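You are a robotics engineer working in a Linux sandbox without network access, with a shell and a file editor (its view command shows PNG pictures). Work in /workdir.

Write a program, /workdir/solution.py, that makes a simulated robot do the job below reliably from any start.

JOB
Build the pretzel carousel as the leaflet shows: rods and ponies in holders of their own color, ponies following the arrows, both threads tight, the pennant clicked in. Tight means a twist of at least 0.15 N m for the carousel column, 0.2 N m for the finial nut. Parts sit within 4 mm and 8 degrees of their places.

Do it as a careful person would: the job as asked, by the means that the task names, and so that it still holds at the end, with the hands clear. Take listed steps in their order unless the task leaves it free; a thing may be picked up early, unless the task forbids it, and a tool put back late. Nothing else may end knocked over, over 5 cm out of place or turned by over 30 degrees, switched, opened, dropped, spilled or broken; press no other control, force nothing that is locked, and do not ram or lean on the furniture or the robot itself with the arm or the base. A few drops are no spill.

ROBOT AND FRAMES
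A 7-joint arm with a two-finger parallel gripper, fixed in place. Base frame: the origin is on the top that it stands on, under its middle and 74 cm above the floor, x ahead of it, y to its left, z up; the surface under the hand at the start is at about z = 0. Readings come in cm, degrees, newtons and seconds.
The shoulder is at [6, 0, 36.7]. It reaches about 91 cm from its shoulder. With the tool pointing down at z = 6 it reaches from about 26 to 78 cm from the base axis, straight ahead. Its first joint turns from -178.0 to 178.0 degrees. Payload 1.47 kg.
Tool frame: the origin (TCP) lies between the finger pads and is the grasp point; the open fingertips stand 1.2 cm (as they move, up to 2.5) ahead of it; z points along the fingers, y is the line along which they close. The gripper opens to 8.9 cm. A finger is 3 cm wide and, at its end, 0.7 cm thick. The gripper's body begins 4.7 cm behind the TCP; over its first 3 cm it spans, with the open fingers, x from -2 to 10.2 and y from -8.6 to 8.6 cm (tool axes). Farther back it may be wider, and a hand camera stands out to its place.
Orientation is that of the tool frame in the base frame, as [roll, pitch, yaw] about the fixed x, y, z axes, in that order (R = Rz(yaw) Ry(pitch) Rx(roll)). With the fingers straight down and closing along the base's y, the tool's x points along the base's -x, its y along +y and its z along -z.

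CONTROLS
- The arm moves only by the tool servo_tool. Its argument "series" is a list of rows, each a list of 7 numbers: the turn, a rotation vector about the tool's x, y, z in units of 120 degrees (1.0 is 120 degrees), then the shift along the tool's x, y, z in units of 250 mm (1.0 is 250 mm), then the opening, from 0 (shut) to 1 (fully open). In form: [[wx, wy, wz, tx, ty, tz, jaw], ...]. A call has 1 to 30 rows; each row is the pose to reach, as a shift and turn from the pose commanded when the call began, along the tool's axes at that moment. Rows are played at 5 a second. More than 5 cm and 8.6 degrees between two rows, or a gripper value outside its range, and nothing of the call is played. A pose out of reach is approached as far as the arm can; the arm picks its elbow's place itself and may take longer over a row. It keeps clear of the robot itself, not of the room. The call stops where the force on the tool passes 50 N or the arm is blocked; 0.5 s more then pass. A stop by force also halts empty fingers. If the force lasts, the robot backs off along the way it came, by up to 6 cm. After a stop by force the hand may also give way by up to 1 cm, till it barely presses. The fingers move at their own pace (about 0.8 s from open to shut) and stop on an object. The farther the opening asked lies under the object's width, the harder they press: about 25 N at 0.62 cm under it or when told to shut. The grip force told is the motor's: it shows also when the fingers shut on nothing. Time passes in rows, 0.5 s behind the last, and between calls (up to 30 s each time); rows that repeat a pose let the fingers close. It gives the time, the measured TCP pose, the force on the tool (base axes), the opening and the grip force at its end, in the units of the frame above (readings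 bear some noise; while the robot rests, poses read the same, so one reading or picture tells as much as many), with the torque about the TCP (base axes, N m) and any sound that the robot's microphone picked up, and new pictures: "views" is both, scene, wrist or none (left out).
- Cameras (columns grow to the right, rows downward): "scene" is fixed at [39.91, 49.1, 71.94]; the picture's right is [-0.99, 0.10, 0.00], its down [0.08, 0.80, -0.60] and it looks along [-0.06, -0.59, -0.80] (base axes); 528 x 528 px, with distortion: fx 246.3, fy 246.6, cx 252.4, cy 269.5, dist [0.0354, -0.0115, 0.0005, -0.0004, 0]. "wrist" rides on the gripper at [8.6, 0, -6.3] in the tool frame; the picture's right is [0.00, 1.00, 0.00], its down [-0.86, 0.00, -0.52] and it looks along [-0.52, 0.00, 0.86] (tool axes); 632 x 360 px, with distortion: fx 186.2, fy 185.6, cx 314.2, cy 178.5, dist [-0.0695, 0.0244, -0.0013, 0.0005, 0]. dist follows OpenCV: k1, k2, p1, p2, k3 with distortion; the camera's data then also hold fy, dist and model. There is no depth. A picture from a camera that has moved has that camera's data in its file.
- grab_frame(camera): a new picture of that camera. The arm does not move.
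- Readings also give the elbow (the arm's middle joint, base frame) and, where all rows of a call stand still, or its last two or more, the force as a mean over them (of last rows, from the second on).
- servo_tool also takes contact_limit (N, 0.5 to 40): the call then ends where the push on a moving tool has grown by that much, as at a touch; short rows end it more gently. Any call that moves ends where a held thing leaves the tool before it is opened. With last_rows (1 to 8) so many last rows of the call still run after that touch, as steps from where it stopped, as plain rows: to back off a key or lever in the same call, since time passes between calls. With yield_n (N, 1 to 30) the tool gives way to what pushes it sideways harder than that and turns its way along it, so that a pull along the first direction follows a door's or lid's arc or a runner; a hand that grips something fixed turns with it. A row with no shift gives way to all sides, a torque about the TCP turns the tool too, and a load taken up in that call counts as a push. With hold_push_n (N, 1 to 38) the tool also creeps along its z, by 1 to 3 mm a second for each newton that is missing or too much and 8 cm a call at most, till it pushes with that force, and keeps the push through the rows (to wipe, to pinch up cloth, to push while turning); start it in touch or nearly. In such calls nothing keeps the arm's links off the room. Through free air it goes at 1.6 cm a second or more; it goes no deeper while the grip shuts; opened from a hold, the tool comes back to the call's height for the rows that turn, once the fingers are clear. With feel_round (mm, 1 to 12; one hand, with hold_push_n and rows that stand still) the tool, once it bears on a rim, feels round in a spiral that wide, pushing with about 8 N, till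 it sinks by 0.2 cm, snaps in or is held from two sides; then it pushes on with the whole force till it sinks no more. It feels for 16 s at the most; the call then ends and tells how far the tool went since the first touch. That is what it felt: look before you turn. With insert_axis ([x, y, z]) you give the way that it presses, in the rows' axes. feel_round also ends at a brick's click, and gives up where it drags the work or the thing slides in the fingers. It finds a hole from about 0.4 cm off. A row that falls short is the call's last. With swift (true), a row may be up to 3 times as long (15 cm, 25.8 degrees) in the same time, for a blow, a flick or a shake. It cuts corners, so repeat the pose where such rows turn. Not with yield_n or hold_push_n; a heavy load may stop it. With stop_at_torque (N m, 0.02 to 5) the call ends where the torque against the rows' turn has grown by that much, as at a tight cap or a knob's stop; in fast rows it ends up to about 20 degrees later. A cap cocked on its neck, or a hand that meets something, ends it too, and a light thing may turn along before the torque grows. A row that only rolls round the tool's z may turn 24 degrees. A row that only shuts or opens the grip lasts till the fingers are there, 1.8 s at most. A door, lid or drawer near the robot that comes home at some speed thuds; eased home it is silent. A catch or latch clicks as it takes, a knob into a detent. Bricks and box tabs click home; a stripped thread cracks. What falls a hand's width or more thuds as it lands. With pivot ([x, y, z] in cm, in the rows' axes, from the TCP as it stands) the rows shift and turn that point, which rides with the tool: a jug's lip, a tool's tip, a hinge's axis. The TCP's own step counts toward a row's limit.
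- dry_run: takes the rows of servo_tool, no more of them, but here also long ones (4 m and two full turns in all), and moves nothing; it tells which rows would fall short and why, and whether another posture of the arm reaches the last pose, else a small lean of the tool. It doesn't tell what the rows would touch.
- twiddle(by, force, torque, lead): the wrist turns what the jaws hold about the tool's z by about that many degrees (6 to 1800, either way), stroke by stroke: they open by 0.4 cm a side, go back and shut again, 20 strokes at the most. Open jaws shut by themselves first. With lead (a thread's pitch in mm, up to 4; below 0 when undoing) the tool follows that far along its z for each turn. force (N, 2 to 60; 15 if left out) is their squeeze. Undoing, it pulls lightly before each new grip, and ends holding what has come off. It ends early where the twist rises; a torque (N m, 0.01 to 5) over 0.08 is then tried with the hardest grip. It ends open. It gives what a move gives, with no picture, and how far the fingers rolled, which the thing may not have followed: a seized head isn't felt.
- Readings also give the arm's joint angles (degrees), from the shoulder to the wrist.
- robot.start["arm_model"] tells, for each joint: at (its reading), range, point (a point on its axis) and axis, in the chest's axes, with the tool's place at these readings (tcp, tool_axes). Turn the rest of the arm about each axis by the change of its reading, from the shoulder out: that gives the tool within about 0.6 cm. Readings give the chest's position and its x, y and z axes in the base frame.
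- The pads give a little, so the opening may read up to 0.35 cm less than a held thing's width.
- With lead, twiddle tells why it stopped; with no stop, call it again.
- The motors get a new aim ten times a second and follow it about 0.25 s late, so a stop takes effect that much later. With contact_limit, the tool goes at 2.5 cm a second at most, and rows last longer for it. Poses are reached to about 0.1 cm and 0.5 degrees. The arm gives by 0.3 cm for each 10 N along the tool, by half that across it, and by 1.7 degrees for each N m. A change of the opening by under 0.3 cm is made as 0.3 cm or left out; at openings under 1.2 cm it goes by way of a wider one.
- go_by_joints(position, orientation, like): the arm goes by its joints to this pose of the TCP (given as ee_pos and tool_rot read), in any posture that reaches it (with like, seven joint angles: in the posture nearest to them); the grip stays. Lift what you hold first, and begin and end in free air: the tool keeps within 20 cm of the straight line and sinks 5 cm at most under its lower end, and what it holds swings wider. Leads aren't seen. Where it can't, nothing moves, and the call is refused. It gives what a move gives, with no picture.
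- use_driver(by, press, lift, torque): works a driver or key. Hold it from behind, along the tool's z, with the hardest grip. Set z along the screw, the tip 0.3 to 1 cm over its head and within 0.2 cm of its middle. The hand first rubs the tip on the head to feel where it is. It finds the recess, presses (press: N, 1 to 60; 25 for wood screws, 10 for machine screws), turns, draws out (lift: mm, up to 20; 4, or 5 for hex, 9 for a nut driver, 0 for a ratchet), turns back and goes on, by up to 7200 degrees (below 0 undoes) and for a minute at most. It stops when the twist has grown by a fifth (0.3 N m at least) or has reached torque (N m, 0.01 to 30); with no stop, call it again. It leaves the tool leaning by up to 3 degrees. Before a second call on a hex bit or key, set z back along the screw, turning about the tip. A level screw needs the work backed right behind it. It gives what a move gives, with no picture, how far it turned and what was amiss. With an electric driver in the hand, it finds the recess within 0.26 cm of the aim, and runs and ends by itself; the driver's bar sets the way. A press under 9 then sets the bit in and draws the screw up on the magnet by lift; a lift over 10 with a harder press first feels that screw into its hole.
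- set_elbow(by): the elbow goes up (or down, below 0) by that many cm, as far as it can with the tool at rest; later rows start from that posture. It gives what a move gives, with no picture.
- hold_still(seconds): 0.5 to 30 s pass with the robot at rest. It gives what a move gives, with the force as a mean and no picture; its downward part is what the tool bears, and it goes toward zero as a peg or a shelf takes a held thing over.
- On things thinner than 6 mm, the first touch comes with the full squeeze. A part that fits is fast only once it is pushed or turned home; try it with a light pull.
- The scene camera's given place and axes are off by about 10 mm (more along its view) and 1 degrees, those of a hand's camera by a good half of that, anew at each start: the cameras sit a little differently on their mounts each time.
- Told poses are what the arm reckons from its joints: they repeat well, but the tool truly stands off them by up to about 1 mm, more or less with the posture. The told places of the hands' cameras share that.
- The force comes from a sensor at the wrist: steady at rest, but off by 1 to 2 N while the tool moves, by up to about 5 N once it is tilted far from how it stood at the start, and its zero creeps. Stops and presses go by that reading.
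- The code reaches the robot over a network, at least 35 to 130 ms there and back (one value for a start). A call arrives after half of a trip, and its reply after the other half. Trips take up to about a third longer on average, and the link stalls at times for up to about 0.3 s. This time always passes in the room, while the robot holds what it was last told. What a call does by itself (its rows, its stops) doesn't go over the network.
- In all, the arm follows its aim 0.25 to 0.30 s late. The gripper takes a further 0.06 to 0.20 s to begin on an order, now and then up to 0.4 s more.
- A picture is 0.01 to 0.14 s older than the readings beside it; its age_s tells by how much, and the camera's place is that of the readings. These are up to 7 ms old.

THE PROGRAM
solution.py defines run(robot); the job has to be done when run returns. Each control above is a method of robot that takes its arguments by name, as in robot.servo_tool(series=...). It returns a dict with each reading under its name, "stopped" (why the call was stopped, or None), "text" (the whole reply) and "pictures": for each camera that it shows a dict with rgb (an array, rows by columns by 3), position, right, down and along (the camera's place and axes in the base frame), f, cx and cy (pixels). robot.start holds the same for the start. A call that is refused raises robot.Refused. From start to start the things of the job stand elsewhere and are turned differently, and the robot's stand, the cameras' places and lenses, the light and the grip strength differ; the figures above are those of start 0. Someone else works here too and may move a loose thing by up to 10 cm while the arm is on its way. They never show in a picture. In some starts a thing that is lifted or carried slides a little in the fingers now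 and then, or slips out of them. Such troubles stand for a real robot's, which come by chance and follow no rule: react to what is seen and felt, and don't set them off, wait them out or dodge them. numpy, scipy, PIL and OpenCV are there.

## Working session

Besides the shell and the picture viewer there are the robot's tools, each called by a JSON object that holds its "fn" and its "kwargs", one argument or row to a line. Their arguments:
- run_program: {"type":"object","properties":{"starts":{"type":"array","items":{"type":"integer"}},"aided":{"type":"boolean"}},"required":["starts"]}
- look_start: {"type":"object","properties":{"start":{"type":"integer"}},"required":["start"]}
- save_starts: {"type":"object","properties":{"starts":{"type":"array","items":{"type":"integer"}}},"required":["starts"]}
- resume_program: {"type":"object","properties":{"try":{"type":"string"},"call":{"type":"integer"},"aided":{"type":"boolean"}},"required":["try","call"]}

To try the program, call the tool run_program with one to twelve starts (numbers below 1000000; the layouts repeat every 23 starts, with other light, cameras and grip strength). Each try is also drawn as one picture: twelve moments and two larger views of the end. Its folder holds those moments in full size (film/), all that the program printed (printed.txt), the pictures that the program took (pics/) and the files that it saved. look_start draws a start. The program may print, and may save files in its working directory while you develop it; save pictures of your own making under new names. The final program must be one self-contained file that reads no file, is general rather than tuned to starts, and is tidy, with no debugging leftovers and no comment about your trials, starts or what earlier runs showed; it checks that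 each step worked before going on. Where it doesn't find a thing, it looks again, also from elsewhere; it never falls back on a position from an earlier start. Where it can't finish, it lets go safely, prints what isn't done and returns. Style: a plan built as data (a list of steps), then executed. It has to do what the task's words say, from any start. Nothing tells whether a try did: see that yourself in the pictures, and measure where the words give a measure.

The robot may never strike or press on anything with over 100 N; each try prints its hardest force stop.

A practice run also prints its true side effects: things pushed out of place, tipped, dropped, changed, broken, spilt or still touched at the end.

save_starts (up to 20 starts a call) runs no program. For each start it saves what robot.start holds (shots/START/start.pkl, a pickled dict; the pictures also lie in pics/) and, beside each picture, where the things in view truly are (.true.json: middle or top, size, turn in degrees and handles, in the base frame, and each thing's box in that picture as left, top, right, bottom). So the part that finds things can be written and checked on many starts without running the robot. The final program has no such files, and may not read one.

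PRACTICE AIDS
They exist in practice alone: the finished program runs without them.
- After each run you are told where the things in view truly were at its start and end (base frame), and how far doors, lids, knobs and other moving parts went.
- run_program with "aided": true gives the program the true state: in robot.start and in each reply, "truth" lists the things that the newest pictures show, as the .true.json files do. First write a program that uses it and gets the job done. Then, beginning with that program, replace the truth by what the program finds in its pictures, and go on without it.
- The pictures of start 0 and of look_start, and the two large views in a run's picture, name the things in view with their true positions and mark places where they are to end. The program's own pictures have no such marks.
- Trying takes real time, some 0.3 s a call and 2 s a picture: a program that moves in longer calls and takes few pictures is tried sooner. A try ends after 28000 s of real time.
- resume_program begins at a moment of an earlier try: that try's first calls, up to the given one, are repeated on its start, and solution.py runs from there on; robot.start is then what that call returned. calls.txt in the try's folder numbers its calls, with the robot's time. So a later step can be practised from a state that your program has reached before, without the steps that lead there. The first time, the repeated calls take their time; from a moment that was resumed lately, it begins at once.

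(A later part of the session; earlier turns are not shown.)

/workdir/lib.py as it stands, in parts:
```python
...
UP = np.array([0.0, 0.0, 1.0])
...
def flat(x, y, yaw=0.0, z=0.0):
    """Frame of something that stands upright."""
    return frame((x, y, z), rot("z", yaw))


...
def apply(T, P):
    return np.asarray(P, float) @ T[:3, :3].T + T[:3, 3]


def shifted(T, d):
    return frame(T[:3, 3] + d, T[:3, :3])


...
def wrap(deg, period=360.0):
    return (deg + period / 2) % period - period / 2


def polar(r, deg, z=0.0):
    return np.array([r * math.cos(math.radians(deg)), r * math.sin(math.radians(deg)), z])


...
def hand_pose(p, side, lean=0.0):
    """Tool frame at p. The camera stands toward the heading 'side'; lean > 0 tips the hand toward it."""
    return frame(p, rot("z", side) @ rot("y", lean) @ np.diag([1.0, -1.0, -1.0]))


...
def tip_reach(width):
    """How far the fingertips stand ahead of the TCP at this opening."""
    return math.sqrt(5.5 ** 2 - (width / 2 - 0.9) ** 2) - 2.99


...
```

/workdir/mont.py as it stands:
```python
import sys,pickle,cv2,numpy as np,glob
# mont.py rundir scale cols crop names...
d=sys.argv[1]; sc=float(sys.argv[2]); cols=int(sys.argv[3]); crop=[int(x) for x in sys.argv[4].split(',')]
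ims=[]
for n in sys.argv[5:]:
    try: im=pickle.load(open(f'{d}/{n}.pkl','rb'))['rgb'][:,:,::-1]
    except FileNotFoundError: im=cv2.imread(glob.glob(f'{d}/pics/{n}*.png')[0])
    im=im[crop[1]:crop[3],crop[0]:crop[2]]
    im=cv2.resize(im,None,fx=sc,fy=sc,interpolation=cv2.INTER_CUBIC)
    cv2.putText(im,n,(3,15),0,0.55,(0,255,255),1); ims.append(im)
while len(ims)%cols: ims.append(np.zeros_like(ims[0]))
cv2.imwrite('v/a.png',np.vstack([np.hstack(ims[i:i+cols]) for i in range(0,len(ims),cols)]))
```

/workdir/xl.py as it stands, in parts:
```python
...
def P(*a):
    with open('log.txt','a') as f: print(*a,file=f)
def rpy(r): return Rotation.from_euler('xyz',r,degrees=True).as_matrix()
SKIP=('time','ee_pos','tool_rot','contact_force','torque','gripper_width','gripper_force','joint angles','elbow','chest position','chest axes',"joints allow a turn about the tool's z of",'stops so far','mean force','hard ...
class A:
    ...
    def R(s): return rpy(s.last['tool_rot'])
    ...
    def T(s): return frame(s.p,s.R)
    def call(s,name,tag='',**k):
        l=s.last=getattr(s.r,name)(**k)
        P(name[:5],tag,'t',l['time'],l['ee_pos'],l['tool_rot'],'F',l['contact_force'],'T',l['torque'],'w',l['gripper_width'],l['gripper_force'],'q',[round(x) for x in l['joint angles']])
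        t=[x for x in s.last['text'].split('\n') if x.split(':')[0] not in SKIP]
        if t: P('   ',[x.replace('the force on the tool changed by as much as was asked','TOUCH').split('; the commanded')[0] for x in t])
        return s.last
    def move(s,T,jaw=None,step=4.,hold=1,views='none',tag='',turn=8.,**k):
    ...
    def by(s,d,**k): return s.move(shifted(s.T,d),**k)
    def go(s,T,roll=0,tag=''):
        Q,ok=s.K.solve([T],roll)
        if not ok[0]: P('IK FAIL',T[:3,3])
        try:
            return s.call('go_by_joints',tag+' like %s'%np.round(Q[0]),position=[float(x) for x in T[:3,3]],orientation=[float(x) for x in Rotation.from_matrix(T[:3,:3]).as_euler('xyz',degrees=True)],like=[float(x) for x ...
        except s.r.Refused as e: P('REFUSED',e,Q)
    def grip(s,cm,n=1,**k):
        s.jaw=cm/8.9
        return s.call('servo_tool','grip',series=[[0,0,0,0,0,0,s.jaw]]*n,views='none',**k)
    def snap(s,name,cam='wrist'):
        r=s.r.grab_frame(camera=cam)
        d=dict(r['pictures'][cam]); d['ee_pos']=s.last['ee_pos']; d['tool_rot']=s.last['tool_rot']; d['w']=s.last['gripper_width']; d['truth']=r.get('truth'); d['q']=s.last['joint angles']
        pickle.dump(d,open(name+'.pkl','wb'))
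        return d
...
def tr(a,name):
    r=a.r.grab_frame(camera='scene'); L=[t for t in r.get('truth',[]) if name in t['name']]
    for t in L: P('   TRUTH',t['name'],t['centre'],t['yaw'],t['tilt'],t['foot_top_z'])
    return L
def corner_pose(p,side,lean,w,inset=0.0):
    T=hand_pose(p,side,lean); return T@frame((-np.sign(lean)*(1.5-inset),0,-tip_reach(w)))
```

```bash
cd /workdir && grep -v "mean force" runs/016_start21/log.txt | cut -c1-220; python3 mont.py runs/016_start21 1 3 0,0,632,360 r2 s2 s5 p0 p1 p2 p3 p4 p5
```

```text
go_by  like [-13. -44.   0. 160.  -0.  64.  37.] t 200.4 [30.61, -5.5, 28.6] [180.0, -0.2, -49.6] F [0.1, 0.0, 0.1] T [0.01, 0.02, -0.01] w 5.04 0.1 q [-13, -44, 0, 160, 0, 64, 37]
servo  t 201.8 [30.57, -5.46, 17.64] [-179.9, 0.1, -49.6] F [0.2, -0.3, 0.0] T [0.05, 0.03, -0.01] w 3.05 0.1 q [-13, -28, 0, 171, 0, 37, 37]
servo  t 204.2 [30.59, -5.5, 13.58] [180.0, 0.2, -50.0] F [0.1, -0.1, 0.1] T [0.01, 0.03, 0.0] w 3.05 0.1 q [-13, -17, 0, 173, 0, 25, 37]
servo grip t 205.6 [30.59, -5.5, 13.57] [180.0, 0.2, -50.0] F [0.4, -0.4, 0.0] T [0.05, 0.05, -0.01] w 1.37 27.0 q [-13, -17, 0, 173, 0, 25, 37]
servo  t 207.2 [30.63, -5.49, 16.59] [180.0, 0.2, -50.0] F [-0.1, -0.6, -0.3] T [0.1, -0.01, 0.0] w 1.37 27.4 q [-13, -25, 0, 172, 0, 34, 37]
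servo  t 208.6 [30.59, -5.45, 28.56] [180.0, 0.2, -50.0] F [0.1, -0.4, -0.3] T [0.06, 0.02, -0.01] w 1.37 28.4 q [-13, -44, 0, 160, 0, 64, 37]
servo  t 212.6 [46.03, -2.6, 26.41] [-180.0, 0.2, 74.1] F [0.0, -0.2, 0.1] T [0.03, 0.0, -0.01] w 1.37 28.7 q [14, -9, -17, 137, -4, 52, -75]
servo  t 213.6 [45.93, -2.59, 23.86] [179.9, 0.0, 74.0] F [0.2, -0.3, 0.0] T [0.05, 0.02, 0.0] w 1.37 27.8 q [14, -6, -17, 139, -3, 47, -76]
servo IN t 218.1 [46.01, -2.57, 14.98] [180.0, 0.1, 74.0] F [0.0, -0.3, 0.7] T [0.05, 0.05, -0.01] w 1.37 27.4 q [13, 7, -16, 143, 4, 30, -80]
    ["stopped in row 20: the force on the tool changed by as much as was asked; the commanded pose now lies on the row's line, as far along as the tool got"]
servo grip t 219.3 [46.01, -2.57, 14.97] [180.0, 0.1, 74.0] F [0.0, -0.2, 0.0] T [0.04, 0.01, -0.01] w 2.64 0.1 q [13, 7, -16, 143, 4, 30, -80]
servo  t 220.7 [45.95, -2.53, 27.0] [180.0, 0.1, 74.0] F [0.1, -0.3, -0.5] T [0.05, 0.03, -0.01] w 2.64 0.0 q [13, -9, -16, 137, -3, 52, -75]
   TRUTH rod guide [47.1, 1.2, 11.4] -135.0 0 [10.4, 12.4]
go_by  like [ -7. -52.   0. 164.  -0.  68.  43.] t 223.9 [28.12, -2.59, 28.57] [-179.9, 0.0, -49.8] F [0.5, 0.2, 0.1] T [-0.02, 0.08, 0.0] w 2.64 0.2 q [-8, -52, 1, 164, 1, 68, 42]
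servo  t 225.2 [28.17, -2.61, 17.65] [-179.9, 0.0, -49.7] F [0.0, -0.6, -0.2] T [0.1, 0.01, 0.0] w 3.05 0.0 q [-8, -37, 1, 176, 1, 41, 42]
servo  t 227.7 [28.14, -2.64, 13.6] [-179.9, 0.0, -49.7] F [0.3, -0.2, 0.2] T [0.04, 0.05, 0.0] w 3.05 0.0 q [-8, -25, 1, 178, 1, 26, 42]
servo grip t 228.9 [28.12, -2.64, 13.59] [179.6, 0.2, -49.7] F [0.2, -0.2, 0.4] T [0.03, 0.02, 0.0] w 1.37 27.4 q [-8, -24, 2, 178, 1, 27, 42]
servo  t 230.3 [28.11, -2.59, 16.59] [179.8, 0.0, -49.7] F [-0.1, -0.1, -0.2] T [0.03, 0.0, 0.0] w 1.37 27.5 q [-8, -34, 2, 177, 1, 38, 42]
servo  t 231.7 [28.09, -2.57, 28.62] [179.7, 0.1, -49.7] F [0.2, 0.0, -0.3] T [0.01, 0.03, -0.02] w 1.37 28.0 q [-8, -52, 1, 164, 1, 68, 42]
servo  t 234.1 [51.28, 2.26, 26.5] [-179.8, 0.4, 14.2] F [-2.7, -0.5, 2.1] T [-0.04, 0.3, -0.02] w 1.32 27.7 q [6, 1, -3, 126, 0, 53, -12]
servo  t 235.2 [51.36, 2.13, 24.17] [179.6, -0.3, 14.0] F [-1.7, -0.8, 6.5] T [-0.04, 0.4, 0.0] w 1.27 27.5 q [6, 3, -3, 128, 0, 48, -11]
servo IN t 236.4 [51.54, 2.22, 23.52] [179.5, -0.6, 14.1] F [-0.1, -0.8, -0.6] T [0.14, -0.01, 0.0] w 1.32 28.7 q [6, 4, -3, 129, 0, 47, -11]
    ["stopped in row 4: the force on the tool changed by as much as was asked; the commanded pose now lies on the row's line, as far along as the tool got"]
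servo grip t 237.6 [51.52, 2.21, 23.51] [179.5, -0.6, 14.1] F [0.2, -0.2, 0.0] T [0.04, 0.04, 0.0] w 2.59 0.1 q [6, 4, -3, 129, 0, 47, -11]
servo  t 239.2 [51.52, 2.23, 35.62] [179.5, -0.6, 14.1] F [0.0, -0.4, -0.1] T [0.07, 0.01, -0.01] w 2.59 0.0 q [6, -4, -2, 117, -1, 66, -11]
   TRUTH rod guide [47.1, 1.2, 11.5] -135.0 3 [10.1, 12.8]
go_by  like [  1. -61.   0. 167.  -0.  73.  51.] t 241.2 [25.65, 0.27, 28.55] [-179.8, 0.2, -49.7] F [0.2, -0.3, 0.1] T [0.06, 0.04, -0.01] w 2.59 0.0 q [0, -61, 0, 167, 1, 73, 50]
servo  t 242.6 [25.73, 0.28, 17.65] [179.7, -0.1, -49.7] F [-0.3, -0.2, -0.1] T [0.03, -0.03, -0.01] w 3.0 0.0 q [0, -47, 2, 181, 1, 46, 50]
servo  t 245.4 [25.75, 0.25, 13.6] [179.8, -0.1, -49.7] F [0.0, -0.4, 0.1] T [0.06, -0.01, 0.0] w 3.0 0.0 q [27, -38, -44, 181, -45, 38, 77]
servo grip t 246.6 [25.73, 0.25, 13.59] [-179.7, -0.3, -49.6] F [0.3, 0.0, 0.1] T [0.01, 0.05, 0.0] w 1.32 28.3 q [26, -38, -44, 181, -45, 37, 77]
servo  t 249.1 [25.85, -0.1, 16.0] [179.6, -0.6, -50.0] F [0.2, -0.3, -0.4] T [0.05, 0.03, -0.01] w 1.32 27.5 q [22, -46, -34, 180, -36, 46, 73]
    ['the forearm leant on something, up to 81 N', 'hardest press of base, trunk or arm so far: 81 N', 'stopped in row 4: the arm was blocked (forearm on something outside); the commanded pose is now the measured one']
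servo  t 251.3 [25.83, -0.23, 17.17] [179.5, -0.7, -49.9] F [0.3, -0.1, -0.2] T [0.02, 0.05, 0.0] w 1.32 27.8 q [20, -49, -32, 180, -33, 49, 71]
    ['the forearm leant on something, up to 62 N', 'hardest press of base, trunk or arm so far: 81 N', 'stopped in row 2: the arm was blocked (forearm on something outside); the commanded pose is now the measured one']
servo  t 253.3 [44.32, 4.49, 26.42] [-180.0, -0.2, -46.1] F [0.0, -0.4, -0.5] T [0.06, 0.0, -0.01] w 1.32 27.6 q [44, -14, -36, 140, -11, 52, 61]
    ['hardest press of base, trunk or arm so far: 81 N']
servo  t 254.4 [44.27, 4.34, 23.87] [-180.0, -0.2, -46.1] F [0.1, -0.2, -0.1] T [0.05, 0.02, 0.0] w 1.32 28.2 q [44, -11, -37, 142, -9, 47, 60]
    ['hardest press of base, trunk or arm so far: 81 N']
servo IN t 258.3 [44.33, 4.46, 16.4] [-179.9, 0.0, -46.2] F [0.3, -0.3, -0.4] T [-0.01, 0.0, -0.01] w 1.32 28.0 q [45, 2, -38, 146, 2, 32, 51]
    ['hardest press of base, trunk or arm so far: 81 N', "stopped in row 17: the force on the tool changed by as much as was asked; the commanded pose now lies on the row's line, as far along as the tool got"]
servo grip t 259.5 [44.33, 4.46, 16.4] [-179.9, 0.1, -45.7] F [0.2, -0.1, -0.2] T [0.02, 0.04, -0.01] w 2.57 0.0 q [45, 2, -38, 146, 2, 32, 50]
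servo  t 261.1 [44.31, 4.41, 28.41] [179.8, 0.2, -45.7] F [-0.3, -0.2, -0.2] T [0.04, -0.02, -0.01] w 2.57 0.1 q [42, -16, -34, 138, -10, 56, 61]
    ['hardest press of base, trunk or arm so far: 81 N']
   TRUTH rod guide [47.1, 1.3, 11.5] -135.0 4 [10.1, 12.9]
go_by  like [-17. -36.   0. 156.   0.  60.  32.] t 263.1 [33.03, -8.38, 28.58] [-179.9, -0.1, -49.5] F [0.4, 0.1, -0.1] T [0.0, 0.06, -0.01] w 2.57 0.1 q [-17, -36, 0, 156, 0, 60, 32]
    ['hardest press of base, trunk or arm so far: 81 N']
servo  t 264.5 [33.04, -8.35, 17.61] [179.9, 0.2, -49.9] F [0.1, -0.3, 0.3] T [0.06, 0.01, 0.0] w 2.95 0.1 q [-17, -20, 0, 165, 0, 35, 33]
    ['hardest press of base, trunk or arm so far: 81 N']
servo  t 266.9 [33.1, -8.44, 13.63] [179.9, 0.2, -50.0] F [0.1, -0.2, 0.2] T [0.04, 0.03, 0.0] w 2.95 0.0 q [-17, -10, 0, 166, 0, 24, 33]
    ['hardest press of base, trunk or arm so far: 81 N']
servo grip t 268.1 [33.1, -8.45, 13.63] [179.9, 0.2, -49.9] F [0.0, -0.2, 0.3] T [0.04, 0.01, 0.0] w 1.32 27.7 q [-17, -10, 0, 166, 0, 24, 33]
servo  t 269.7 [33.07, -8.44, 16.61] [179.9, 0.1, -49.9] F [-0.1, 0.0, -0.3] T [0.02, 0.0, -0.01] w 1.32 27.9 q [-17, -18, 0, 166, 0, 32, 33]
    ['hardest press of base, trunk or arm so far: 81 N']
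servo  t 271.1 [33.08, -8.45, 28.62] [179.9, 0.2, -50.0] F [-0.1, 0.0, -0.5] T [0.0, 0.0, 0.0] w 1.32 27.6 q [-17, -36, 0, 155, 0, 60, 33]
    ['hardest press of base, trunk or arm so far: 81 N']
servo  t 272.9 [49.84, -1.56, 26.4] [-180.0, -0.1, -45.6] F [-0.1, -0.3, -0.1] T [0.05, 0.0, 0.0] w 1.32 28.3 q [-11, -2, 9, 130, 0, 52, 44]
    ['hardest press of base, trunk or arm so far: 81 N']
servo  t 273.9 [50.03, -1.67, 24.43] [-179.9, -0.3, -46.1] F [-0.3, -0.7, 8.6] T [-0.01, 0.09, 0.02] w 1.32 27.3 q [-11, 1, 9, 131, 0, 48, 44]
    ['hardest press of base, trunk or arm so far: 81 N']
servo IN t 274.9 [50.03, -1.68, 24.47] [-179.9, -0.5, -46.1] F [-0.1, -0.7, 2.7] T [-0.01, -0.02, 0.0] w 1.32 27.2 q [-11, 0, 9, 131, 0, 48, 44]
    ['hardest press of base, trunk or arm so far: 81 N', "stopped in row 2: the force on the tool changed by as much as was asked; the commanded pose now lies on the row's line, as far along as the tool got"]
servo grip t 275.9 [49.82, -1.65, 24.39] [-179.9, -0.5, -46.1] F [-0.1, 0.1, -0.2] T [0.0, 0.0, -0.01] w 2.57 0.2 q [-11, 0, 9, 132, 0, 48, 44]
servo  t 277.3 [49.87, -1.67, 36.46] [-179.8, -0.5, -46.1] F [0.3, -0.2, 0.1] T [0.04, 0.06, -0.01] w 2.57 0.0 q [-11, -8, 8, 119, 1, 68, 43]
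    ['hardest press of base, trunk or arm so far: 81 N']
   TRUTH rod guide [47.1, 1.3, 11.5] -109.0 4 [10.0, 13.0]
go_by  like [-21. -28.   0. 150.   0.  58.  29.] t 278.7 [35.43, -11.27, 28.55] [179.9, -0.1, -49.7] F [-0.1, -0.1, 0.2] T [0.01, -0.01, -0.02] w 2.57 0.0 q [-20, -28, 0, 150, 0, 58, 29]
    ['hardest press of base, trunk or arm so far: 81 N']
servo  t 280.1 [35.63, -11.24, 17.64] [-179.9, 0.1, -49.9] F [0.2, 0.0, 0.0] T [0.01, 0.04, -0.01] w 2.95 0.0 q [-20, -13, -1, 159, 0, 34, 29]
    ['hardest press of base, trunk or arm so far: 81 N']
servo  t 282.5 [35.5, -11.34, 13.61] [-179.9, 0.1, -49.4] F [-0.1, 0.0, 0.1] T [0.02, -0.01, 0.0] w 2.95 0.0 q [-20, -5, -1, 160, 0, 24, 28]
    ['hardest press of base, trunk or arm so far: 81 N']
servo grip t 283.7 [35.51, -11.34, 13.61] [-179.9, 0.1, -49.4] F [-0.1, -0.2, 0.1] T [0.03, -0.02, 0.0] w 1.32 27.3 q [-20, -5, -1, 160, 0, 24, 28]
servo  t 285.3 [35.52, -11.29, 16.6] [-179.9, 0.1, -49.4] F [0.1, -0.1, -0.4] T [0.02, 0.03, 0.0] w 1.32 28.2 q [-20, -11, -1, 160, 0, 32, 28]
    ['hardest press of base, trunk or arm so far: 81 N']
servo  t 286.9 [35.54, -11.31, 28.6] [-179.9, 0.1, -49.4] F [0.0, -0.3, 0.0] T [0.05, 0.01, 0.0] w 1.32 27.9 q [-20, -28, -1, 150, 0, 58, 29]
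    ['hardest press of base, trunk or arm so far: 81 N']
servo  t 291.0 [47.97, 5.1, 26.39] [-179.9, 0.2, 73.7] F [0.2, -0.1, -0.3] T [0.02, 0.02, 0.0] w 1.32 28.5 q [8, -4, -1, 133, 0, 52, -66]
    ['hardest press of base, trunk or arm so far: 81 N']
servo  t 292.0 [47.87, 5.09, 23.88] [180.0, 0.1, 74.2] F [0.0, -0.2, -0.1] T [0.04, 0.0, 0.0] w 1.32 28.0 q [8, -2, -1, 135, 0, 47, -67]
    ['hardest press of base, trunk or arm so far: 81 N']
servo IN t 293.3 [47.98, 5.09, 23.16] [179.9, 0.1, 74.2] F [0.2, -0.2, 0.6] T [0.07, -0.01, 0.0] w 1.32 27.3 q [8, -1, -1, 135, 0, 46, -67]
    ['hardest press of base, trunk or arm so far: 81 N', "stopped in row 4: the force on the tool changed by as much as was asked; the commanded pose now lies on the row's line, as far along as the tool got"]
servo grip t 294.2 [47.97, 5.09, 23.15] [179.9, 0.1, 74.2] F [0.2, -0.2, 0.0] T [0.04, 0.03, 0.0] w 2.57 0.0 q [8, -1, -1, 135, 0, 46, -67]
servo  t 295.8 [47.95, 5.09, 35.21] [179.9, 0.1, 74.2] F [0.0, 0.0, -0.1] T [0.01, 0.01, -0.01] w 2.57 0.0 q [8, -10, -1, 124, 0, 66, -67]
    ['hardest press of base, trunk or arm so far: 81 N']
   TRUTH rod guide [47.1, 1.2, 11.5] -110.0 4 [10.1, 12.9]
go_by  like [-24. -21.   0. 145.   0.  56.  26.] t 298.5 [38.01, -14.19, 28.63] [-179.9, -0.3, -49.7] F [0.0, 0.0, -0.2] T [0.0, 0.02, 0.0] w 2.57 0.0 q [-22, -21, -2, 145, -1, 56, 27]
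    ['hardest press of base, trunk or arm so far: 81 N']
servo  t 299.9 [37.83, -14.17, 17.59] [179.9, 0.3, -49.7] F [0.1, -0.1, 0.1] T [0.03, 0.02, 0.0] w 2.95 0.1 q [-21, -7, -3, 153, 0, 34, 26]
    ['hardest press of base, trunk or arm so far: 81 N']
servo  t 302.3 [38.01, -14.16, 13.61] [179.9, 0.3, -49.6] F [-0.1, -0.1, 0.3] T [0.02, -0.01, 0.0] w 2.95 0.1 q [-21, 1, -3, 153, 0, 26, 26]
    ['hardest press of base, trunk or arm so far: 81 N']
servo grip t 303.5 [38.01, -14.16, 13.61] [179.9, 0.2, -49.6] F [-0.2, -0.2, 0.5] T [0.03, -0.02, 0.0] w 1.37 27.4 q [-21, 1, -3, 153, 0, 26, 26]
servo  t 304.9 [38.02, -14.23, 16.58] [180.0, 0.1, -49.6] F [-0.1, 0.1, -0.3] T [-0.02, 0.0, -0.01] w 1.37 27.9 q [-21, -5, -3, 153, 0, 32, 26]
    ['hardest press of base, trunk or arm so far: 81 N']
servo  t 306.2 [38.03, -14.21, 28.64] [180.0, 0.1, -49.6] F [-0.2, -0.1, -0.2] T [0.03, -0.02, -0.01] w 1.37 27.9 q [-23, -20, -1, 144, 0, 56, 26]
    ['hardest press of base, trunk or arm so far: 81 N']
servo  t 308.7 [43.24, 0.3, 26.3] [-179.9, 0.0, 14.1] F [0.0, 0.0, 0.0] T [0.01, 0.01, 0.0] w 1.37 27.5 q [-4, -14, 4, 143, 2, 51, -15]
    ['hardest press of base, trunk or arm so far: 81 N']
servo  t 309.7 [43.12, 0.23, 23.94] [-179.9, 0.0, 14.0] F [0.1, 0.0, 0.0] T [0.0, 0.03, 0.01] w 1.37 28.7 q [-4, -12, 4, 145, 1, 47, -15]
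    ['hardest press of base, trunk or arm so far: 81 N']
servo IN t 311.0 [43.21, 0.27, 23.2] [179.7, 0.0, 14.0] F [0.0, 0.2, 0.5] T [0.03, 0.01, 0.01] w 1.37 27.7 q [-4, -11, 5, 145, 1, 45, -14]
    ['hardest press of base, trunk or arm so far: 81 N', "stopped in row 4: the force on the tool changed by as much as was asked; the commanded pose now lies on the row's line, as far along as the tool got"]
servo grip t 312.0 [43.2, 0.27, 23.19] [179.7, 0.0, 14.0] F [0.2, 0.0, 0.2] T [0.01, 0.03, 0.0] w 2.59 0.0 q [-4, -10, 5, 145, 1, 45, -14]
servo  t 313.4 [43.14, 0.23, 35.16] [179.7, 0.0, 13.9] F [-0.3, -0.3, -0.1] T [0.05, -0.03, -0.01] w 2.59 0.1 q [-4, -20, 4, 133, 1, 67, -15]
    ['hardest press of base, trunk or arm so far: 81 N']
   TRUTH pink pretzel rod [43.5, 3.1, 8.7] 41.0 14 [2.5, 14.9]
   TRUTH white pretzel rod [44.1, -8.6, 2.8] -31.0 112 [-0.4, 6.1]
   TRUTH pink pretzel rod [51.1, 0.1, 11.7] 110.0 90 [10.7, 12.6]
   TRUTH white pretzel rod [54.0, 12.7, 2.1] 18.0 104 [-0.3, 4.5]
   TRUTH pink pretzel rod [47.2, -2.7, 8.7] 158.0 13 [2.5, 15.0]
   TRUTH white pretzel rod [43.2, 0.2, 17.1] 104.0 0 [10.9, 23.3]
go_by  like [-63. -34.   0. 154.  10.  51. 134.] t 317.2 [22.97, -28.11, 30.35] [179.9, 12.0, 157.1] F [0.1, -0.3, 0.2] T [0.04, 0.03, 0.0] w 2.59 0.1 q [-64, -34, 1, 154, 10, 51, 134]
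    ['hardest press of base, trunk or arm so far: 81 N']
servo  t 319.0 [23.0, -28.15, 11.45] [179.9, 12.0, 157.1] F [0.1, -0.1, 0.5] T [0.03, 0.04, 0.0] w 6.41 0.0 q [-49, 1, -5, 162, 46, 9, 104]
    ['hardest press of base, trunk or arm so far: 81 N']
servo  t 322.2 [22.94, -28.11, 5.37] [-179.8, 11.7, 156.7] F [0.1, -0.3, -0.2] T [0.04, 0.0, 0.0] w 6.41 0.0 q [-54, 19, 5, 150, 95, 4, 59]
    ['hardest press of base, trunk or arm so far: 81 N']
servo grip t 324.0 [22.94, -28.09, 5.39] [-179.8, 11.7, 156.7] F [0.1, -0.4, 0.1] T [0.06, 0.0, 0.01] w 5.28 27.4 q [-54, 19, 5, 150, 95, 4, 59]
servo  t 325.7 [22.97, -28.15, 8.38] [-179.8, 11.7, 156.7] F [-0.2, 0.0, 0.0] T [0.02, -0.03, 0.01] w 5.28 27.7 q [-51, 11, 1, 157, 71, 5, 82]
    ['hardest press of base, trunk or arm so far: 81 N']
servo  t 327.7 [22.82, -28.0, 30.37] [179.9, 12.0, 156.6] F [0.0, 0.0, -0.2] T [0.01, 0.01, -0.01] w 5.28 28.0 q [-59, -35, -4, 155, 7, 51, 137]
    ['hardest press of base, trunk or arm so far: 81 N']
   TRUTH purple pony [27.3, -20.7, 4.0] -114.0 0 [1.0, 7.0]
   TRUTH purple pony [23.8, -28.4, 29.0] -114.0 1 [26.0, 32.1]
go_by  like [-3. 24.  0. 93.  3. 75. 12.] t 331.2 [59.06, -2.12, 26.98] [179.9, 12.0, -16.1] F [0.3, 0.0, -0.3] T [0.02, 0.07, 0.0] w 5.28 27.2 q [-3, 24, 0, 93, 3, 75, 12]
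    ['hardest press of base, trunk or arm so far: 81 N']
servo  t 332.8 [58.97, -2.2, 11.92] [179.9, 12.0, -16.2] F [0.0, -0.2, -0.5] T [0.05, 0.02, -0.01] w 5.28 27.1 q [-3, 36, 0, 101, 3, 55, 11]
    ['hardest press of base, trunk or arm so far: 81 N']
servo  t 335.5 [55.19, -1.1, 9.58] [179.9, 11.9, -15.7] F [0.4, 0.0, 0.0] T [0.01, 0.07, 0.01] w 5.28 26.8 q [-2, 33, 0, 111, 4, 48, 11]
    ['hardest press of base, trunk or arm so far: 81 N']
servo IN t 337.8 [55.22, -1.15, 6.97] [-179.7, 12.2, -15.6] F [-0.3, -0.1, 0.2] T [0.03, 0.03, -0.01] w 5.28 27.9 q [-3, 36, 0, 110, 4, 45, 10]
    ['hardest press of base, trunk or arm so far: 81 N', "stopped in row 9: the force on the tool changed by as much as was asked; the commanded pose now lies on the row's line, as far along as the tool got"]
   TRUTH purple pony [27.3, -20.7, 4.0] -114.0 0 [1.0, 7.0]
   TRUTH purple pony [54.3, -0.8, 5.6] 74.0 2 [2.5, 8.7]
servo grip t 338.9 [55.22, -1.15, 6.96] [-179.7, 12.2, -15.6] F [0.1, 0.0, -0.1] T [0.02, 0.03, 0.0] w 6.17 0.1 q [-3, 36, 0, 110, 4, 45, 10]
servo  t 340.1 [56.39, -1.5, 12.86] [-179.7, 12.2, -15.6] F [0.0, 0.0, 0.0] T [0.02, 0.01, 0.0] w 6.17 0.0 q [-3, 31, 0, 108, 4, 53, 10]
    ['hardest press of base, trunk or arm so far: 81 N']
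servo  t 341.6 [56.38, -1.51, 27.89] [-179.7, 12.2, -15.6] F [-0.3, -0.2, 0.5] T [0.03, -0.05, -0.02] w 6.17 0.1 q [-3, 18, 0, 100, 3, 74, 11]
    ['hardest press of base, trunk or arm so far: 81 N']
   TRUTH purple pony [27.3, -20.7, 4.0] -114.0 0 [1.0, 7.0]
   TRUTH purple pony [54.2, -0.7, 5.6] 74.0 0 [2.6, 8.6]
```

View /workdir/v/a.png

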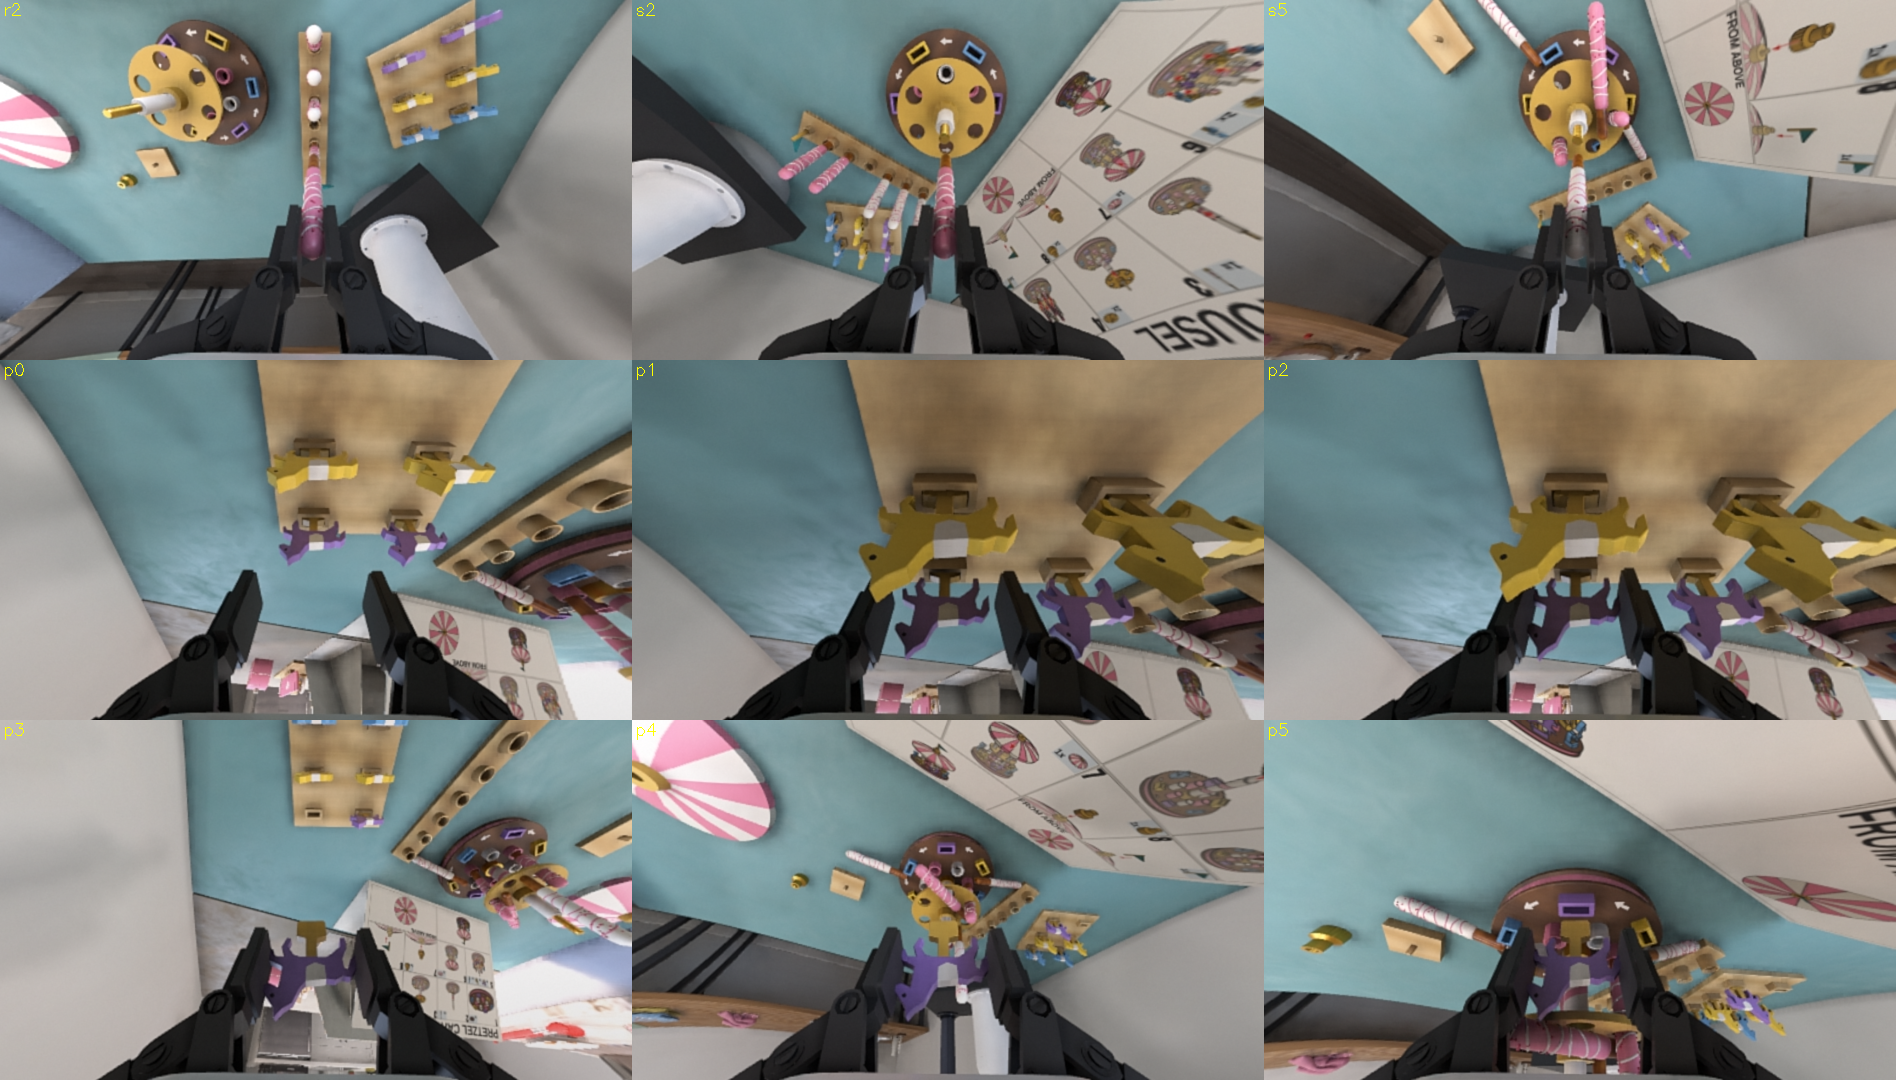

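```bash
cd /workdir && python3 - <<'E'
s=open('xl.py').read()
s=s.replace("'stops so far')","'stops so far','mean force','hardest press of base, trunk or arm so far')")
s=s.replace("if t: P('   ',t)","if t: P('   ',[x.replace('the force on the tool changed by as much as was asked','TOUCH').split('; the commanded')[0] for x in t])")
open('xl.py','w').write(s)
E
cat > solution.py <<'E'
import sys; sys.path.insert(0,'/workdir')
from xl import *
def run(robot):
    a=A(robot); a.jaw=3/8.9
    C=flat(47.08,1.24,-136)
    rods=[np.array([25.7,0.3,0])+polar(3.8*k,-49.7) for k in range(6)]
    for k,ang,off,lean in ((2,30,(0,0),0),(1,150,(0.2,0),15),(0,270,(0,0.3),20),(3,90,(0,0),0),(4,210,(-0.25,0),0),(5,330,(0,0),0)):
        g=corner_pose((0,0,9.9),0,lean,1.4) if lean else hand_pose((0,0,12.4),0)
        if lean: g=shifted(g,(0.7,0,0))
        G=flat(*rods[k][:2],-49.7 if not lean else 0,1.2)@g
        a.go(shifted(G,(0,0,22))); a.move(shifted(G,(0,0,4)),jaw=3/8.9); a.move(G,contact_limit=5); a.grip(0)
        a.by((0,0,3),step=1); a.by((0,0,19))
        c=apply(C,polar(4.01,ang))+(*off,0); side=wrap(-136+ang,180 if not lean else 360)
        def at(z): return flat(c[0],c[1],side,z)@g
        a.go(at(23))
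        a.move(at(11.7)); a.snap(f's{k}')
        a.move(at(2.0),step=0.5,contact_limit=3,tag='IN%d'%k)
        a.grip(2.6); a.by((0,0,12)); tr(a,'guide')
    tr(a,'pretzel rod')
E
```

```text
(no output)
```

{"fn": "resume_program", "kwargs": {
  "try": "015_start21",
  "call": 75,
  "aided": true
}}

```text
start 21: the program ran to its end; ended at 329 s after 79 calls; force stops 0; side effects: none; picture: runs/017_start21/film.png
truly, at the start (base frame, cm): carousel base middle [47.1, 1.3, 2.1], turned -136.0 degrees; rod guide middle [63.4, 14.5, 1.0], turned -121.0 degrees; pink pretzel rod middle [25.7, 0.3, 7.4], turned 40.0 degrees; white pretzel rod middle [33.1, -8.4, 7.4], turned 40.0 degrees; pink pretzel rod middle [28.2, -2.6, 7.4], turned 40.0 degrees; white pretzel rod middle [35.5, -11.3, 7.4], turned 40.0 degrees; pink pretzel rod middle [30.6, -5.5, 7.4], turned 40.0 degrees; white pretzel rod middle [38.0, -14.2, 7.4], turned 40.0 degrees; blue pony middle [16.3, -15.8, 4.0], turned -113.0 degrees; yellow pony middle [21.8, -18.2, 4.0], turned -113.0 degrees; purple pony middle [27.3, -20.6, 4.0], turned -113.0 degrees; blue pony middle [12.9, -23.7, 4.0], turned -113.0 degrees; yellow pony middle [18.4, -26.1, 4.0], turned -113.0 degrees; purple pony middle [23.9, -28.5, 4.0], turned -113.0 degrees; striped canopy middle [73.7, 31.1, 2.9], turned 48.0 degrees; carousel column middle [41.9, 27.0, 1.1], turned 32.0 degrees
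truly, at the end (base frame, cm): carousel base middle [47.1, 1.3, 2.1], turned -136.0 degrees; rod guide middle [47.1, 1.3, 11.4], turned -136.0 degrees; pink pretzel rod middle [44.3, 4.1, 8.8], turned -175.0 degrees; white pretzel rod middle [49.8, -1.6, 8.8], turned 43.0 degrees; pink pretzel rod middle [50.9, 2.2, 8.8], turned 54.0 degrees; white pretzel rod middle [48.1, 5.1, 8.8], turned 164.0 degrees; pink pretzel rod middle [45.9, -2.6, 8.8], turned 164.0 degrees; white pretzel rod middle [43.1, 0.3, 8.8], turned 104.0 degrees; blue pony middle [16.3, -15.8, 4.0], turned -113.0 degrees; yellow pony middle [21.8, -18.2, 4.0], turned -113.0 degrees; purple pony middle [27.3, -20.6, 4.0], turned -113.0 degrees; blue pony middle [12.9, -23.7, 4.0], turned -113.0 degrees; yellow pony middle [18.4, -26.1, 4.0], turned -113.0 degrees; purple pony middle [23.9, -28.5, 4.0], turned -113.0 degrees; striped canopy middle [73.7, 31.1, 2.9], turned 48.0 degrees; carousel column middle [47.1, 1.3, 11.2], turned -167.0 degrees
```

```bash
cd /workdir && d=$(ls -d runs/*/ | tail -1); echo $d; grep -A1 "IN\|FAIL\|REFUSED\|leant" $d/log.txt | grep -v "^--" | cut -c1-200; grep TRUTH $d/log.txt; tail -1 $d/calls.txt
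```

```text
runs/017_start21/
servo IN2 t 218.7 [45.98, -2.64, 15.05] [-180.0, -0.1, 73.6] F [0.1, -0.3, 0.7] T [0.08, 0.03, -0.02] w 1.37 28.3 q [-2, 6, -1, 143, 0, 31, -78]
    ['stopped in row 21: TOUCH']
servo IN1 t 240.0 [51.07, 2.2, 15.35] [-179.8, 15.1, 14.0] F [-0.2, -0.1, 0.2] T [0.04, -0.05, -0.02] w 1.32 28.0 q [4, 22, 0, 117, -3, 56, -8]
    ['stopped in row 21: TOUCH']
servo IN0 t 261.4 [44.21, 4.52, 16.79] [179.9, 19.8, 133.7] F [0.2, -0.1, -0.2] T [0.03, 0.02, -0.01] w 1.27 28.0 q [10, -2, 0, 153, -43, 24, -85]
    ['stopped in row 18: TOUCH']
servo IN3 t 283.9 [49.93, -1.58, 14.99] [179.8, -0.3, -46.4] F [0.1, 0.1, 0.7] T [-0.01, 0.05, -0.01] w 1.32 27.8 q [-2, 12, 0, 135, -1, 33, 45]
    ['stopped in row 21: TOUCH']
servo IN4 t 305.3 [48.04, 5.1, 14.98] [179.8, 0.4, 74.3] F [0.3, -0.2, 0.7] T [0.06, 0.02, 0.0] w 1.32 27.8 q [6, 10, 1, 138, -1, 32, -66]
    ['stopped in row 21: TOUCH']
servo IN5 t 326.9 [43.24, 0.23, 15.01] [-179.9, -0.3, 14.0] F [0.5, 0.2, 0.4] T [0.1, -0.07, -0.01] w 1.37 27.9 q [0, 2, 0, 149, 0, 29, -14]
    ['stopped in row 21: TOUCH']
   TRUTH rod guide [47.1, 1.2, 11.4] -135.0 0 [10.4, 12.4]
   TRUTH rod guide [47.1, 1.2, 11.4] -135.0 0 [10.4, 12.4]
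   TRUTH rod guide [47.1, 1.3, 11.4] -136.0 0 [10.4, 12.4]
   TRUTH rod guide [47.1, 1.3, 11.4] -136.0 0 [10.4, 12.4]
   TRUTH rod guide [47.1, 1.3, 11.4] -136.0 0 [10.4, 12.4]
   TRUTH rod guide [47.1, 1.3, 11.4] -136.0 0 [10.4, 12.4]
   TRUTH pink pretzel rod [44.3, 4.1, 8.8] -175.0 0 [2.6, 15.0]
   TRUTH white pretzel rod [49.8, -1.6, 8.8] 43.0 0 [2.6, 15.0]
   TRUTH pink pretzel rod [50.9, 2.2, 8.8] 54.0 0 [2.6, 15.0]
   TRUTH white pretzel rod [48.1, 5.1, 8.8] 164.0 0 [2.6, 15.0]
   TRUTH pink pretzel rod [45.9, -2.6, 8.8] 164.0 0 [2.6, 15.0]
   TRUTH white pretzel rod [43.1, 0.3, 8.8] 104.0 0 [2.6, 15.0]
154 329.3 s grab_frame
```

```bash
cd /workdir && cat > solution.py <<'E'
import sys; sys.path.insert(0,'/workdir')
from xl import *
def run(robot):
    a=A(robot); a.jaw=5/8.9
    g=shifted(corner_pose((0,0,4.75),0,-30,2.6),(-0.3,0,0))
    G=flat(73.69,31.01,24)@g
    a.go(shifted(G,(0,0,22))); a.move(shifted(G,(0,0,4)),jaw=4.5/8.9); a.snap('c0'); a.move(G,contact_limit=5); a.call('hold_still',seconds=0.5); a.grip(0)
    a.by((0,0,3),step=1); a.call('hold_still',seconds=0.5); tr(a,'canopy'); a.by((0,0,19)); a.snap('c1')
    def at(z): return flat(47.08+0.1,1.24+0.1,0,z)@g
    a.go(at(22)); a.move(at(17.5),contact_limit=3,tag='IN'); a.snap('c2'); tr(a,'canopy')
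    a.move(at(10),step=0.5,contact_limit=3,tag='IN'); tr(a,'canopy'); a.snap('c3')
    a.call('servo_tool','feel',series=[[0,0,0,0,0,0,0]]*3,hold_push_n=5,feel_round=3,insert_axis=[float(x) for x in a.R.T@-UP],views='none'); tr(a,'canopy'); a.snap('c4')
    a.grip(4.5); a.by((0,0,10)); tr(a,'canopy'); a.snap('c5')
    g=hand_pose((0,0,0.2+tip_reach(2.76)),0)
    G=flat(54.6,31.37,30)@g
    a.go(shifted(G,(0,0,22))); a.move(shifted(G,(0,0,4))); a.snap('n0'); a.move(G,contact_limit=5); a.grip(0); a.by((0,0,22)); a.snap('n1')
    def at(z): return flat(47.08+0.1,1.24,0,z)@g
    a.go(at(23)); a.move(at(20.5)); a.snap('n2'); a.move(at(17),step=0.3,contact_limit=3,tag='IN'); a.snap('n3')
    a.call('twiddle',by=1800,force=15,torque=0.25,lead=1.25); tr(a,'car'); tr(a,'canopy')
E
```

```text
(no output)
```

{"fn": "resume_program", "kwargs": {
  "try": "017_start21",
  "call": 154,
  "aided": true
}}

```text
start 21: the program ran to its end; ended at 439 s after 40 calls; force stops 0; side effects: none; picture: runs/018_start21/film.png
truly, at the start (base frame, cm): carousel base middle [47.1, 1.3, 2.1], turned -136.0 degrees; rod guide middle [63.4, 14.5, 1.0], turned -121.0 degrees; pink pretzel rod middle [25.7, 0.3, 7.4], turned 40.0 degrees; white pretzel rod middle [33.1, -8.4, 7.4], turned 40.0 degrees; pink pretzel rod middle [28.2, -2.6, 7.4], turned 40.0 degrees; white pretzel rod middle [35.5, -11.3, 7.4], turned 40.0 degrees; pink pretzel rod middle [30.6, -5.5, 7.4], turned 40.0 degrees; white pretzel rod middle [38.0, -14.2, 7.4], turned 40.0 degrees; blue pony middle [16.3, -15.8, 4.0], turned -113.0 degrees; yellow pony middle [21.8, -18.2, 4.0], turned -113.0 degrees; purple pony middle [27.3, -20.6, 4.0], turned -113.0 degrees; blue pony middle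 [12.9, -23.7, 4.0], turned -113.0 degrees; yellow pony middle [18.4, -26.1, 4.0], turned -113.0 degrees; purple pony middle [23.9, -28.5, 4.0], turned -113.0 degrees; striped canopy middle [73.7, 31.1, 2.9], turned 48.0 degrees; carousel column middle [41.9, 27.0, 1.1], turned 32.0 degrees
truly, at the end (base frame, cm): carousel base middle [47.2, 1.2, 2.1], turned -136.0 degrees; pink pretzel rod middle [44.4, 4.1, 8.8], turned -175.0 degrees; blue pony middle [16.3, -15.8, 4.0], turned -113.0 degrees; yellow pony middle [21.8, -18.2, 4.0], turned -113.0 degrees; purple pony middle [27.3, -20.6, 4.0], turned -113.0 degrees; blue pony middle [12.9, -23.7, 4.0], turned -113.0 degrees; yellow pony middle [18.4, -26.1, 4.0], turned -113.0 degrees; purple pony middle [23.9, -28.5, 4.0], turned -113.0 degrees; striped canopy middle [47.1, 1.2, 15.9], turned 24.0 degrees; finial nut middle [47.2, 1.2, 20.6], turned 105.0 degrees; pennant middle [21.6, 2.3, 3.3], turned -140.0 degrees; leaflet middle [64.3, -14.8, 13.3], turned -135.0 degrees; rod holder middle [30.5, -5.3, 1.5], turned -140.0 degrees; peg block middle [50.6, 22.3, 1.2], turned -135.0 degrees; pony board middle [20.1, -22.2, 1.1], turned -113.0 degrees
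```

```bash
cd /workdir && d=$(ls -d runs/*/ | tail -1); echo $d; cut -c1-190 $d/log.txt; tail -1 $d/calls.txt; python3 mont.py $d 1 3 0,0,632,360 c0 c1 c2 c3 c4 c5 n0 n2 n3
```

```text
runs/018_start21/
go_by  like [25. 36.  0. 83. -1. 31.  1.] t 332.1 [73.51, 30.79, 29.67] [-179.9, -30.1, 24.1] F [0.0, -0.2, 0.4] T [0.02, 0.05, 0.01] w 2.59 0.1 q [24, 36, 1, 83, -2, 31, 1]
servo  t 334.7 [73.43, 30.95, 11.69] [-179.9, -30.1, 24.0] F [0.0, -0.6, 0.2] T [0.08, 0.03, 0.04] w 4.51 0.1 q [24, 54, 0, 85, -2, 11, 2]
servo  t 337.1 [73.41, 30.95, 7.61] [179.9, -30.0, 23.9] F [0.2, -0.1, 0.4] T [0.01, 0.07, 0.01] w 4.51 0.0 q [25, 59, 0, 82, -2, 8, 3]
hold_  t 338.1 [73.41, 30.94, 7.63] [179.9, -30.0, 23.9] F [0.1, -0.1, 0.5] T [0.0, 0.06, 0.01] w 4.51 0.0 q [25, 59, 0, 82, -2, 8, 3]
servo grip t 339.4 [73.41, 30.94, 7.63] [179.9, -30.0, 23.9] F [0.0, -0.2, 0.3] T [-0.04, 0.01, 0.0] w 2.57 28.5 q [25, 59, 0, 82, -2, 8, 3]
servo  t 340.7 [73.43, 30.92, 10.65] [179.9, -30.0, 23.9] F [0.0, -0.3, -0.8] T [0.05, 0.02, 0.01] w 2.57 28.4 q [25, 55, 0, 84, -2, 11, 3]
hold_  t 341.8 [73.44, 30.93, 10.64] [179.9, -30.0, 23.9] F [0.4, -0.3, -0.7] T [0.04, 0.07, 0.03] w 2.57 27.9 q [25, 55, 0, 84, -2, 11, 3]
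   TRUTH striped canopy [73.8, 31.1, 5.9] 48.0 0 [3.0, 8.8]
servo  t 343.6 [73.49, 31.0, 29.66] [179.9, -29.8, 23.9] F [-0.1, -0.2, -0.5] T [0.02, 0.02, 0.0] w 2.57 28.4 q [24, 37, 1, 82, -2, 31, 2]
go_by  like [  2. -26.   0. 160.  -3.  16.   5.] t 346.0 [46.87, 1.28, 29.65] [179.9, -30.0, 0.1] F [0.3, 0.0, -0.5] T [0.0, 0.06, -0.01] w 2.57 27.9 q [3, -26, -1, 160, -4, 16, 6]
servo IN t 348.6 [46.99, 1.44, 25.17] [179.9, -30.0, 0.1] F [-0.2, 0.1, -0.5] T [0.0, 0.01, -0.01] w 2.57 27.8 q [1, -18, 0, 162, -6, 6, 7]
   TRUTH striped canopy [47.4, 1.5, 20.5] 24.0 0 [17.6, 23.4]
servo IN t 350.3 [46.97, 1.42, 23.7] [179.9, -29.9, 0.1] F [0.4, -0.2, 0.5] T [0.0, 0.1, 0.0] w 2.57 28.0 q [0, -15, 2, 163, -7, 2, 8]
    ['stopped in row 5: TOUCH']
   TRUTH striped canopy [47.3, 1.5, 19.0] 24.0 1 [15.8, 22.2]
servo feel t 357.1 [46.72, 1.31, 20.63] [179.9, -30.3, 0.2] F [-0.3, -0.4, 1.1] T [0.02, 0.0, 0.0] w 2.57 28.2 q [-9, -8, 9, 165, -9, -7, 9]
    ['the tool went since the first touch: [-0.33, -0.14, -3.08]', 'stopped in row 3: it sank and bears again, or is held from two sides']
   TRUTH striped canopy [47.1, 1.3, 15.9] 24.0 1 [12.8, 19.0]
servo grip t 358.4 [46.72, 1.31, 20.62] [179.9, -30.2, 0.2] F [-0.1, -0.1, 0.1] T [0.02, 0.01, 0.0] w 4.51 0.0 q [-9, -8, 9, 165, -9, -7, 9]
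servo  t 359.8 [46.71, 1.27, 30.63] [179.9, -30.3, 0.2] F [0.0, -0.2, 0.3] T [0.04, 0.03, 0.02] w 4.51 0.1 q [4, -28, -2, 159, -6, 18, 6]
   TRUTH striped canopy [47.1, 1.3, 15.9] 24.0 0 [13.0, 18.8]
go_by  like [33. 25.  0. 97.  0. 58.  3.] t 362.7 [54.65, 31.28, 24.68] [-179.9, 0.2, 29.9] F [0.1, -0.7, -0.2] T [0.11, 0.01, 0.0] w 4.51 0.0 q [32, 25, 1, 97, 0, 58, 3]
servo  t 365.2 [54.65, 31.46, 6.63] [-179.9, -0.1, 29.9] F [0.0, -0.1, -0.2] T [0.04, 0.01, 0.0] w 4.51 0.0 q [32, 43, 1, 101, -1, 36, 4]
servo  t 367.7 [54.52, 31.34, 2.72] [-179.9, -0.1, 29.9] F [0.2, -0.4, 0.0] T [0.08, 0.03, 0.0] w 4.51 0.1 q [32, 48, 1, 100, -2, 32, 4]
servo grip t 369.1 [54.51, 31.37, 2.7] [179.7, 0.0, 30.4] F [0.1, 0.1, 0.1] T [0.0, 0.03, 0.0] w 2.69 27.6 q [32, 48, 1, 99, -2, 32, 4]
servo  t 371.1 [54.51, 31.3, 24.73] [179.7, 0.0, 30.4] F [-0.1, -0.2, -0.6] T [0.04, -0.01, -0.01] w 2.69 27.7 q [31, 25, 2, 98, -1, 58, 4]
go_by  like [  2.  -6.   0. 136.   0.  50.   2.] t 373.4 [47.22, 1.36, 25.74] [-179.9, 0.1, 0.1] F [0.2, -0.1, -1.1] T [0.04, 0.04, 0.0] w 2.69 27.8 q [2, -6, 0, 135, 0, 50, 2]
servo  t 375.2 [47.2, 1.14, 23.16] [179.8, -0.2, -0.4] F [-0.2, -0.3, -0.7] T [0.06, -0.03, 0.0] w 2.69 28.0 q [2, -3, 0, 138, 0, 46, 2]
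servo IN t 376.8 [47.07, 1.14, 22.35] [179.8, -0.2, 0.2] F [-0.4, 0.4, 0.3] T [0.06, 0.03, 0.0] w 2.69 27.6 q [2, -2, 0, 138, 0, 44, 2]
    ['stopped in row 5: TOUCH']
twidd  t 439.2 [47.17, 1.19, 21.85] [179.7, 0.2, -150.7] F [0.3, 0.0, -0.1] T [0.02, 0.03, 0.01] w 4.15 0.1 q [-1, -2, 3, 138, 1, 43, 152]
    ['fingers rolled: 1050.0', 'strokes: 7']
   TRUTH carousel base [47.2, 1.2, 2.1] -136.0 0 [0.0, 4.2]
   TRUTH striped canopy [47.1, 1.2, 15.9] 24.0 0 [13.0, 18.8]
194 439.3 s grab_frame
```

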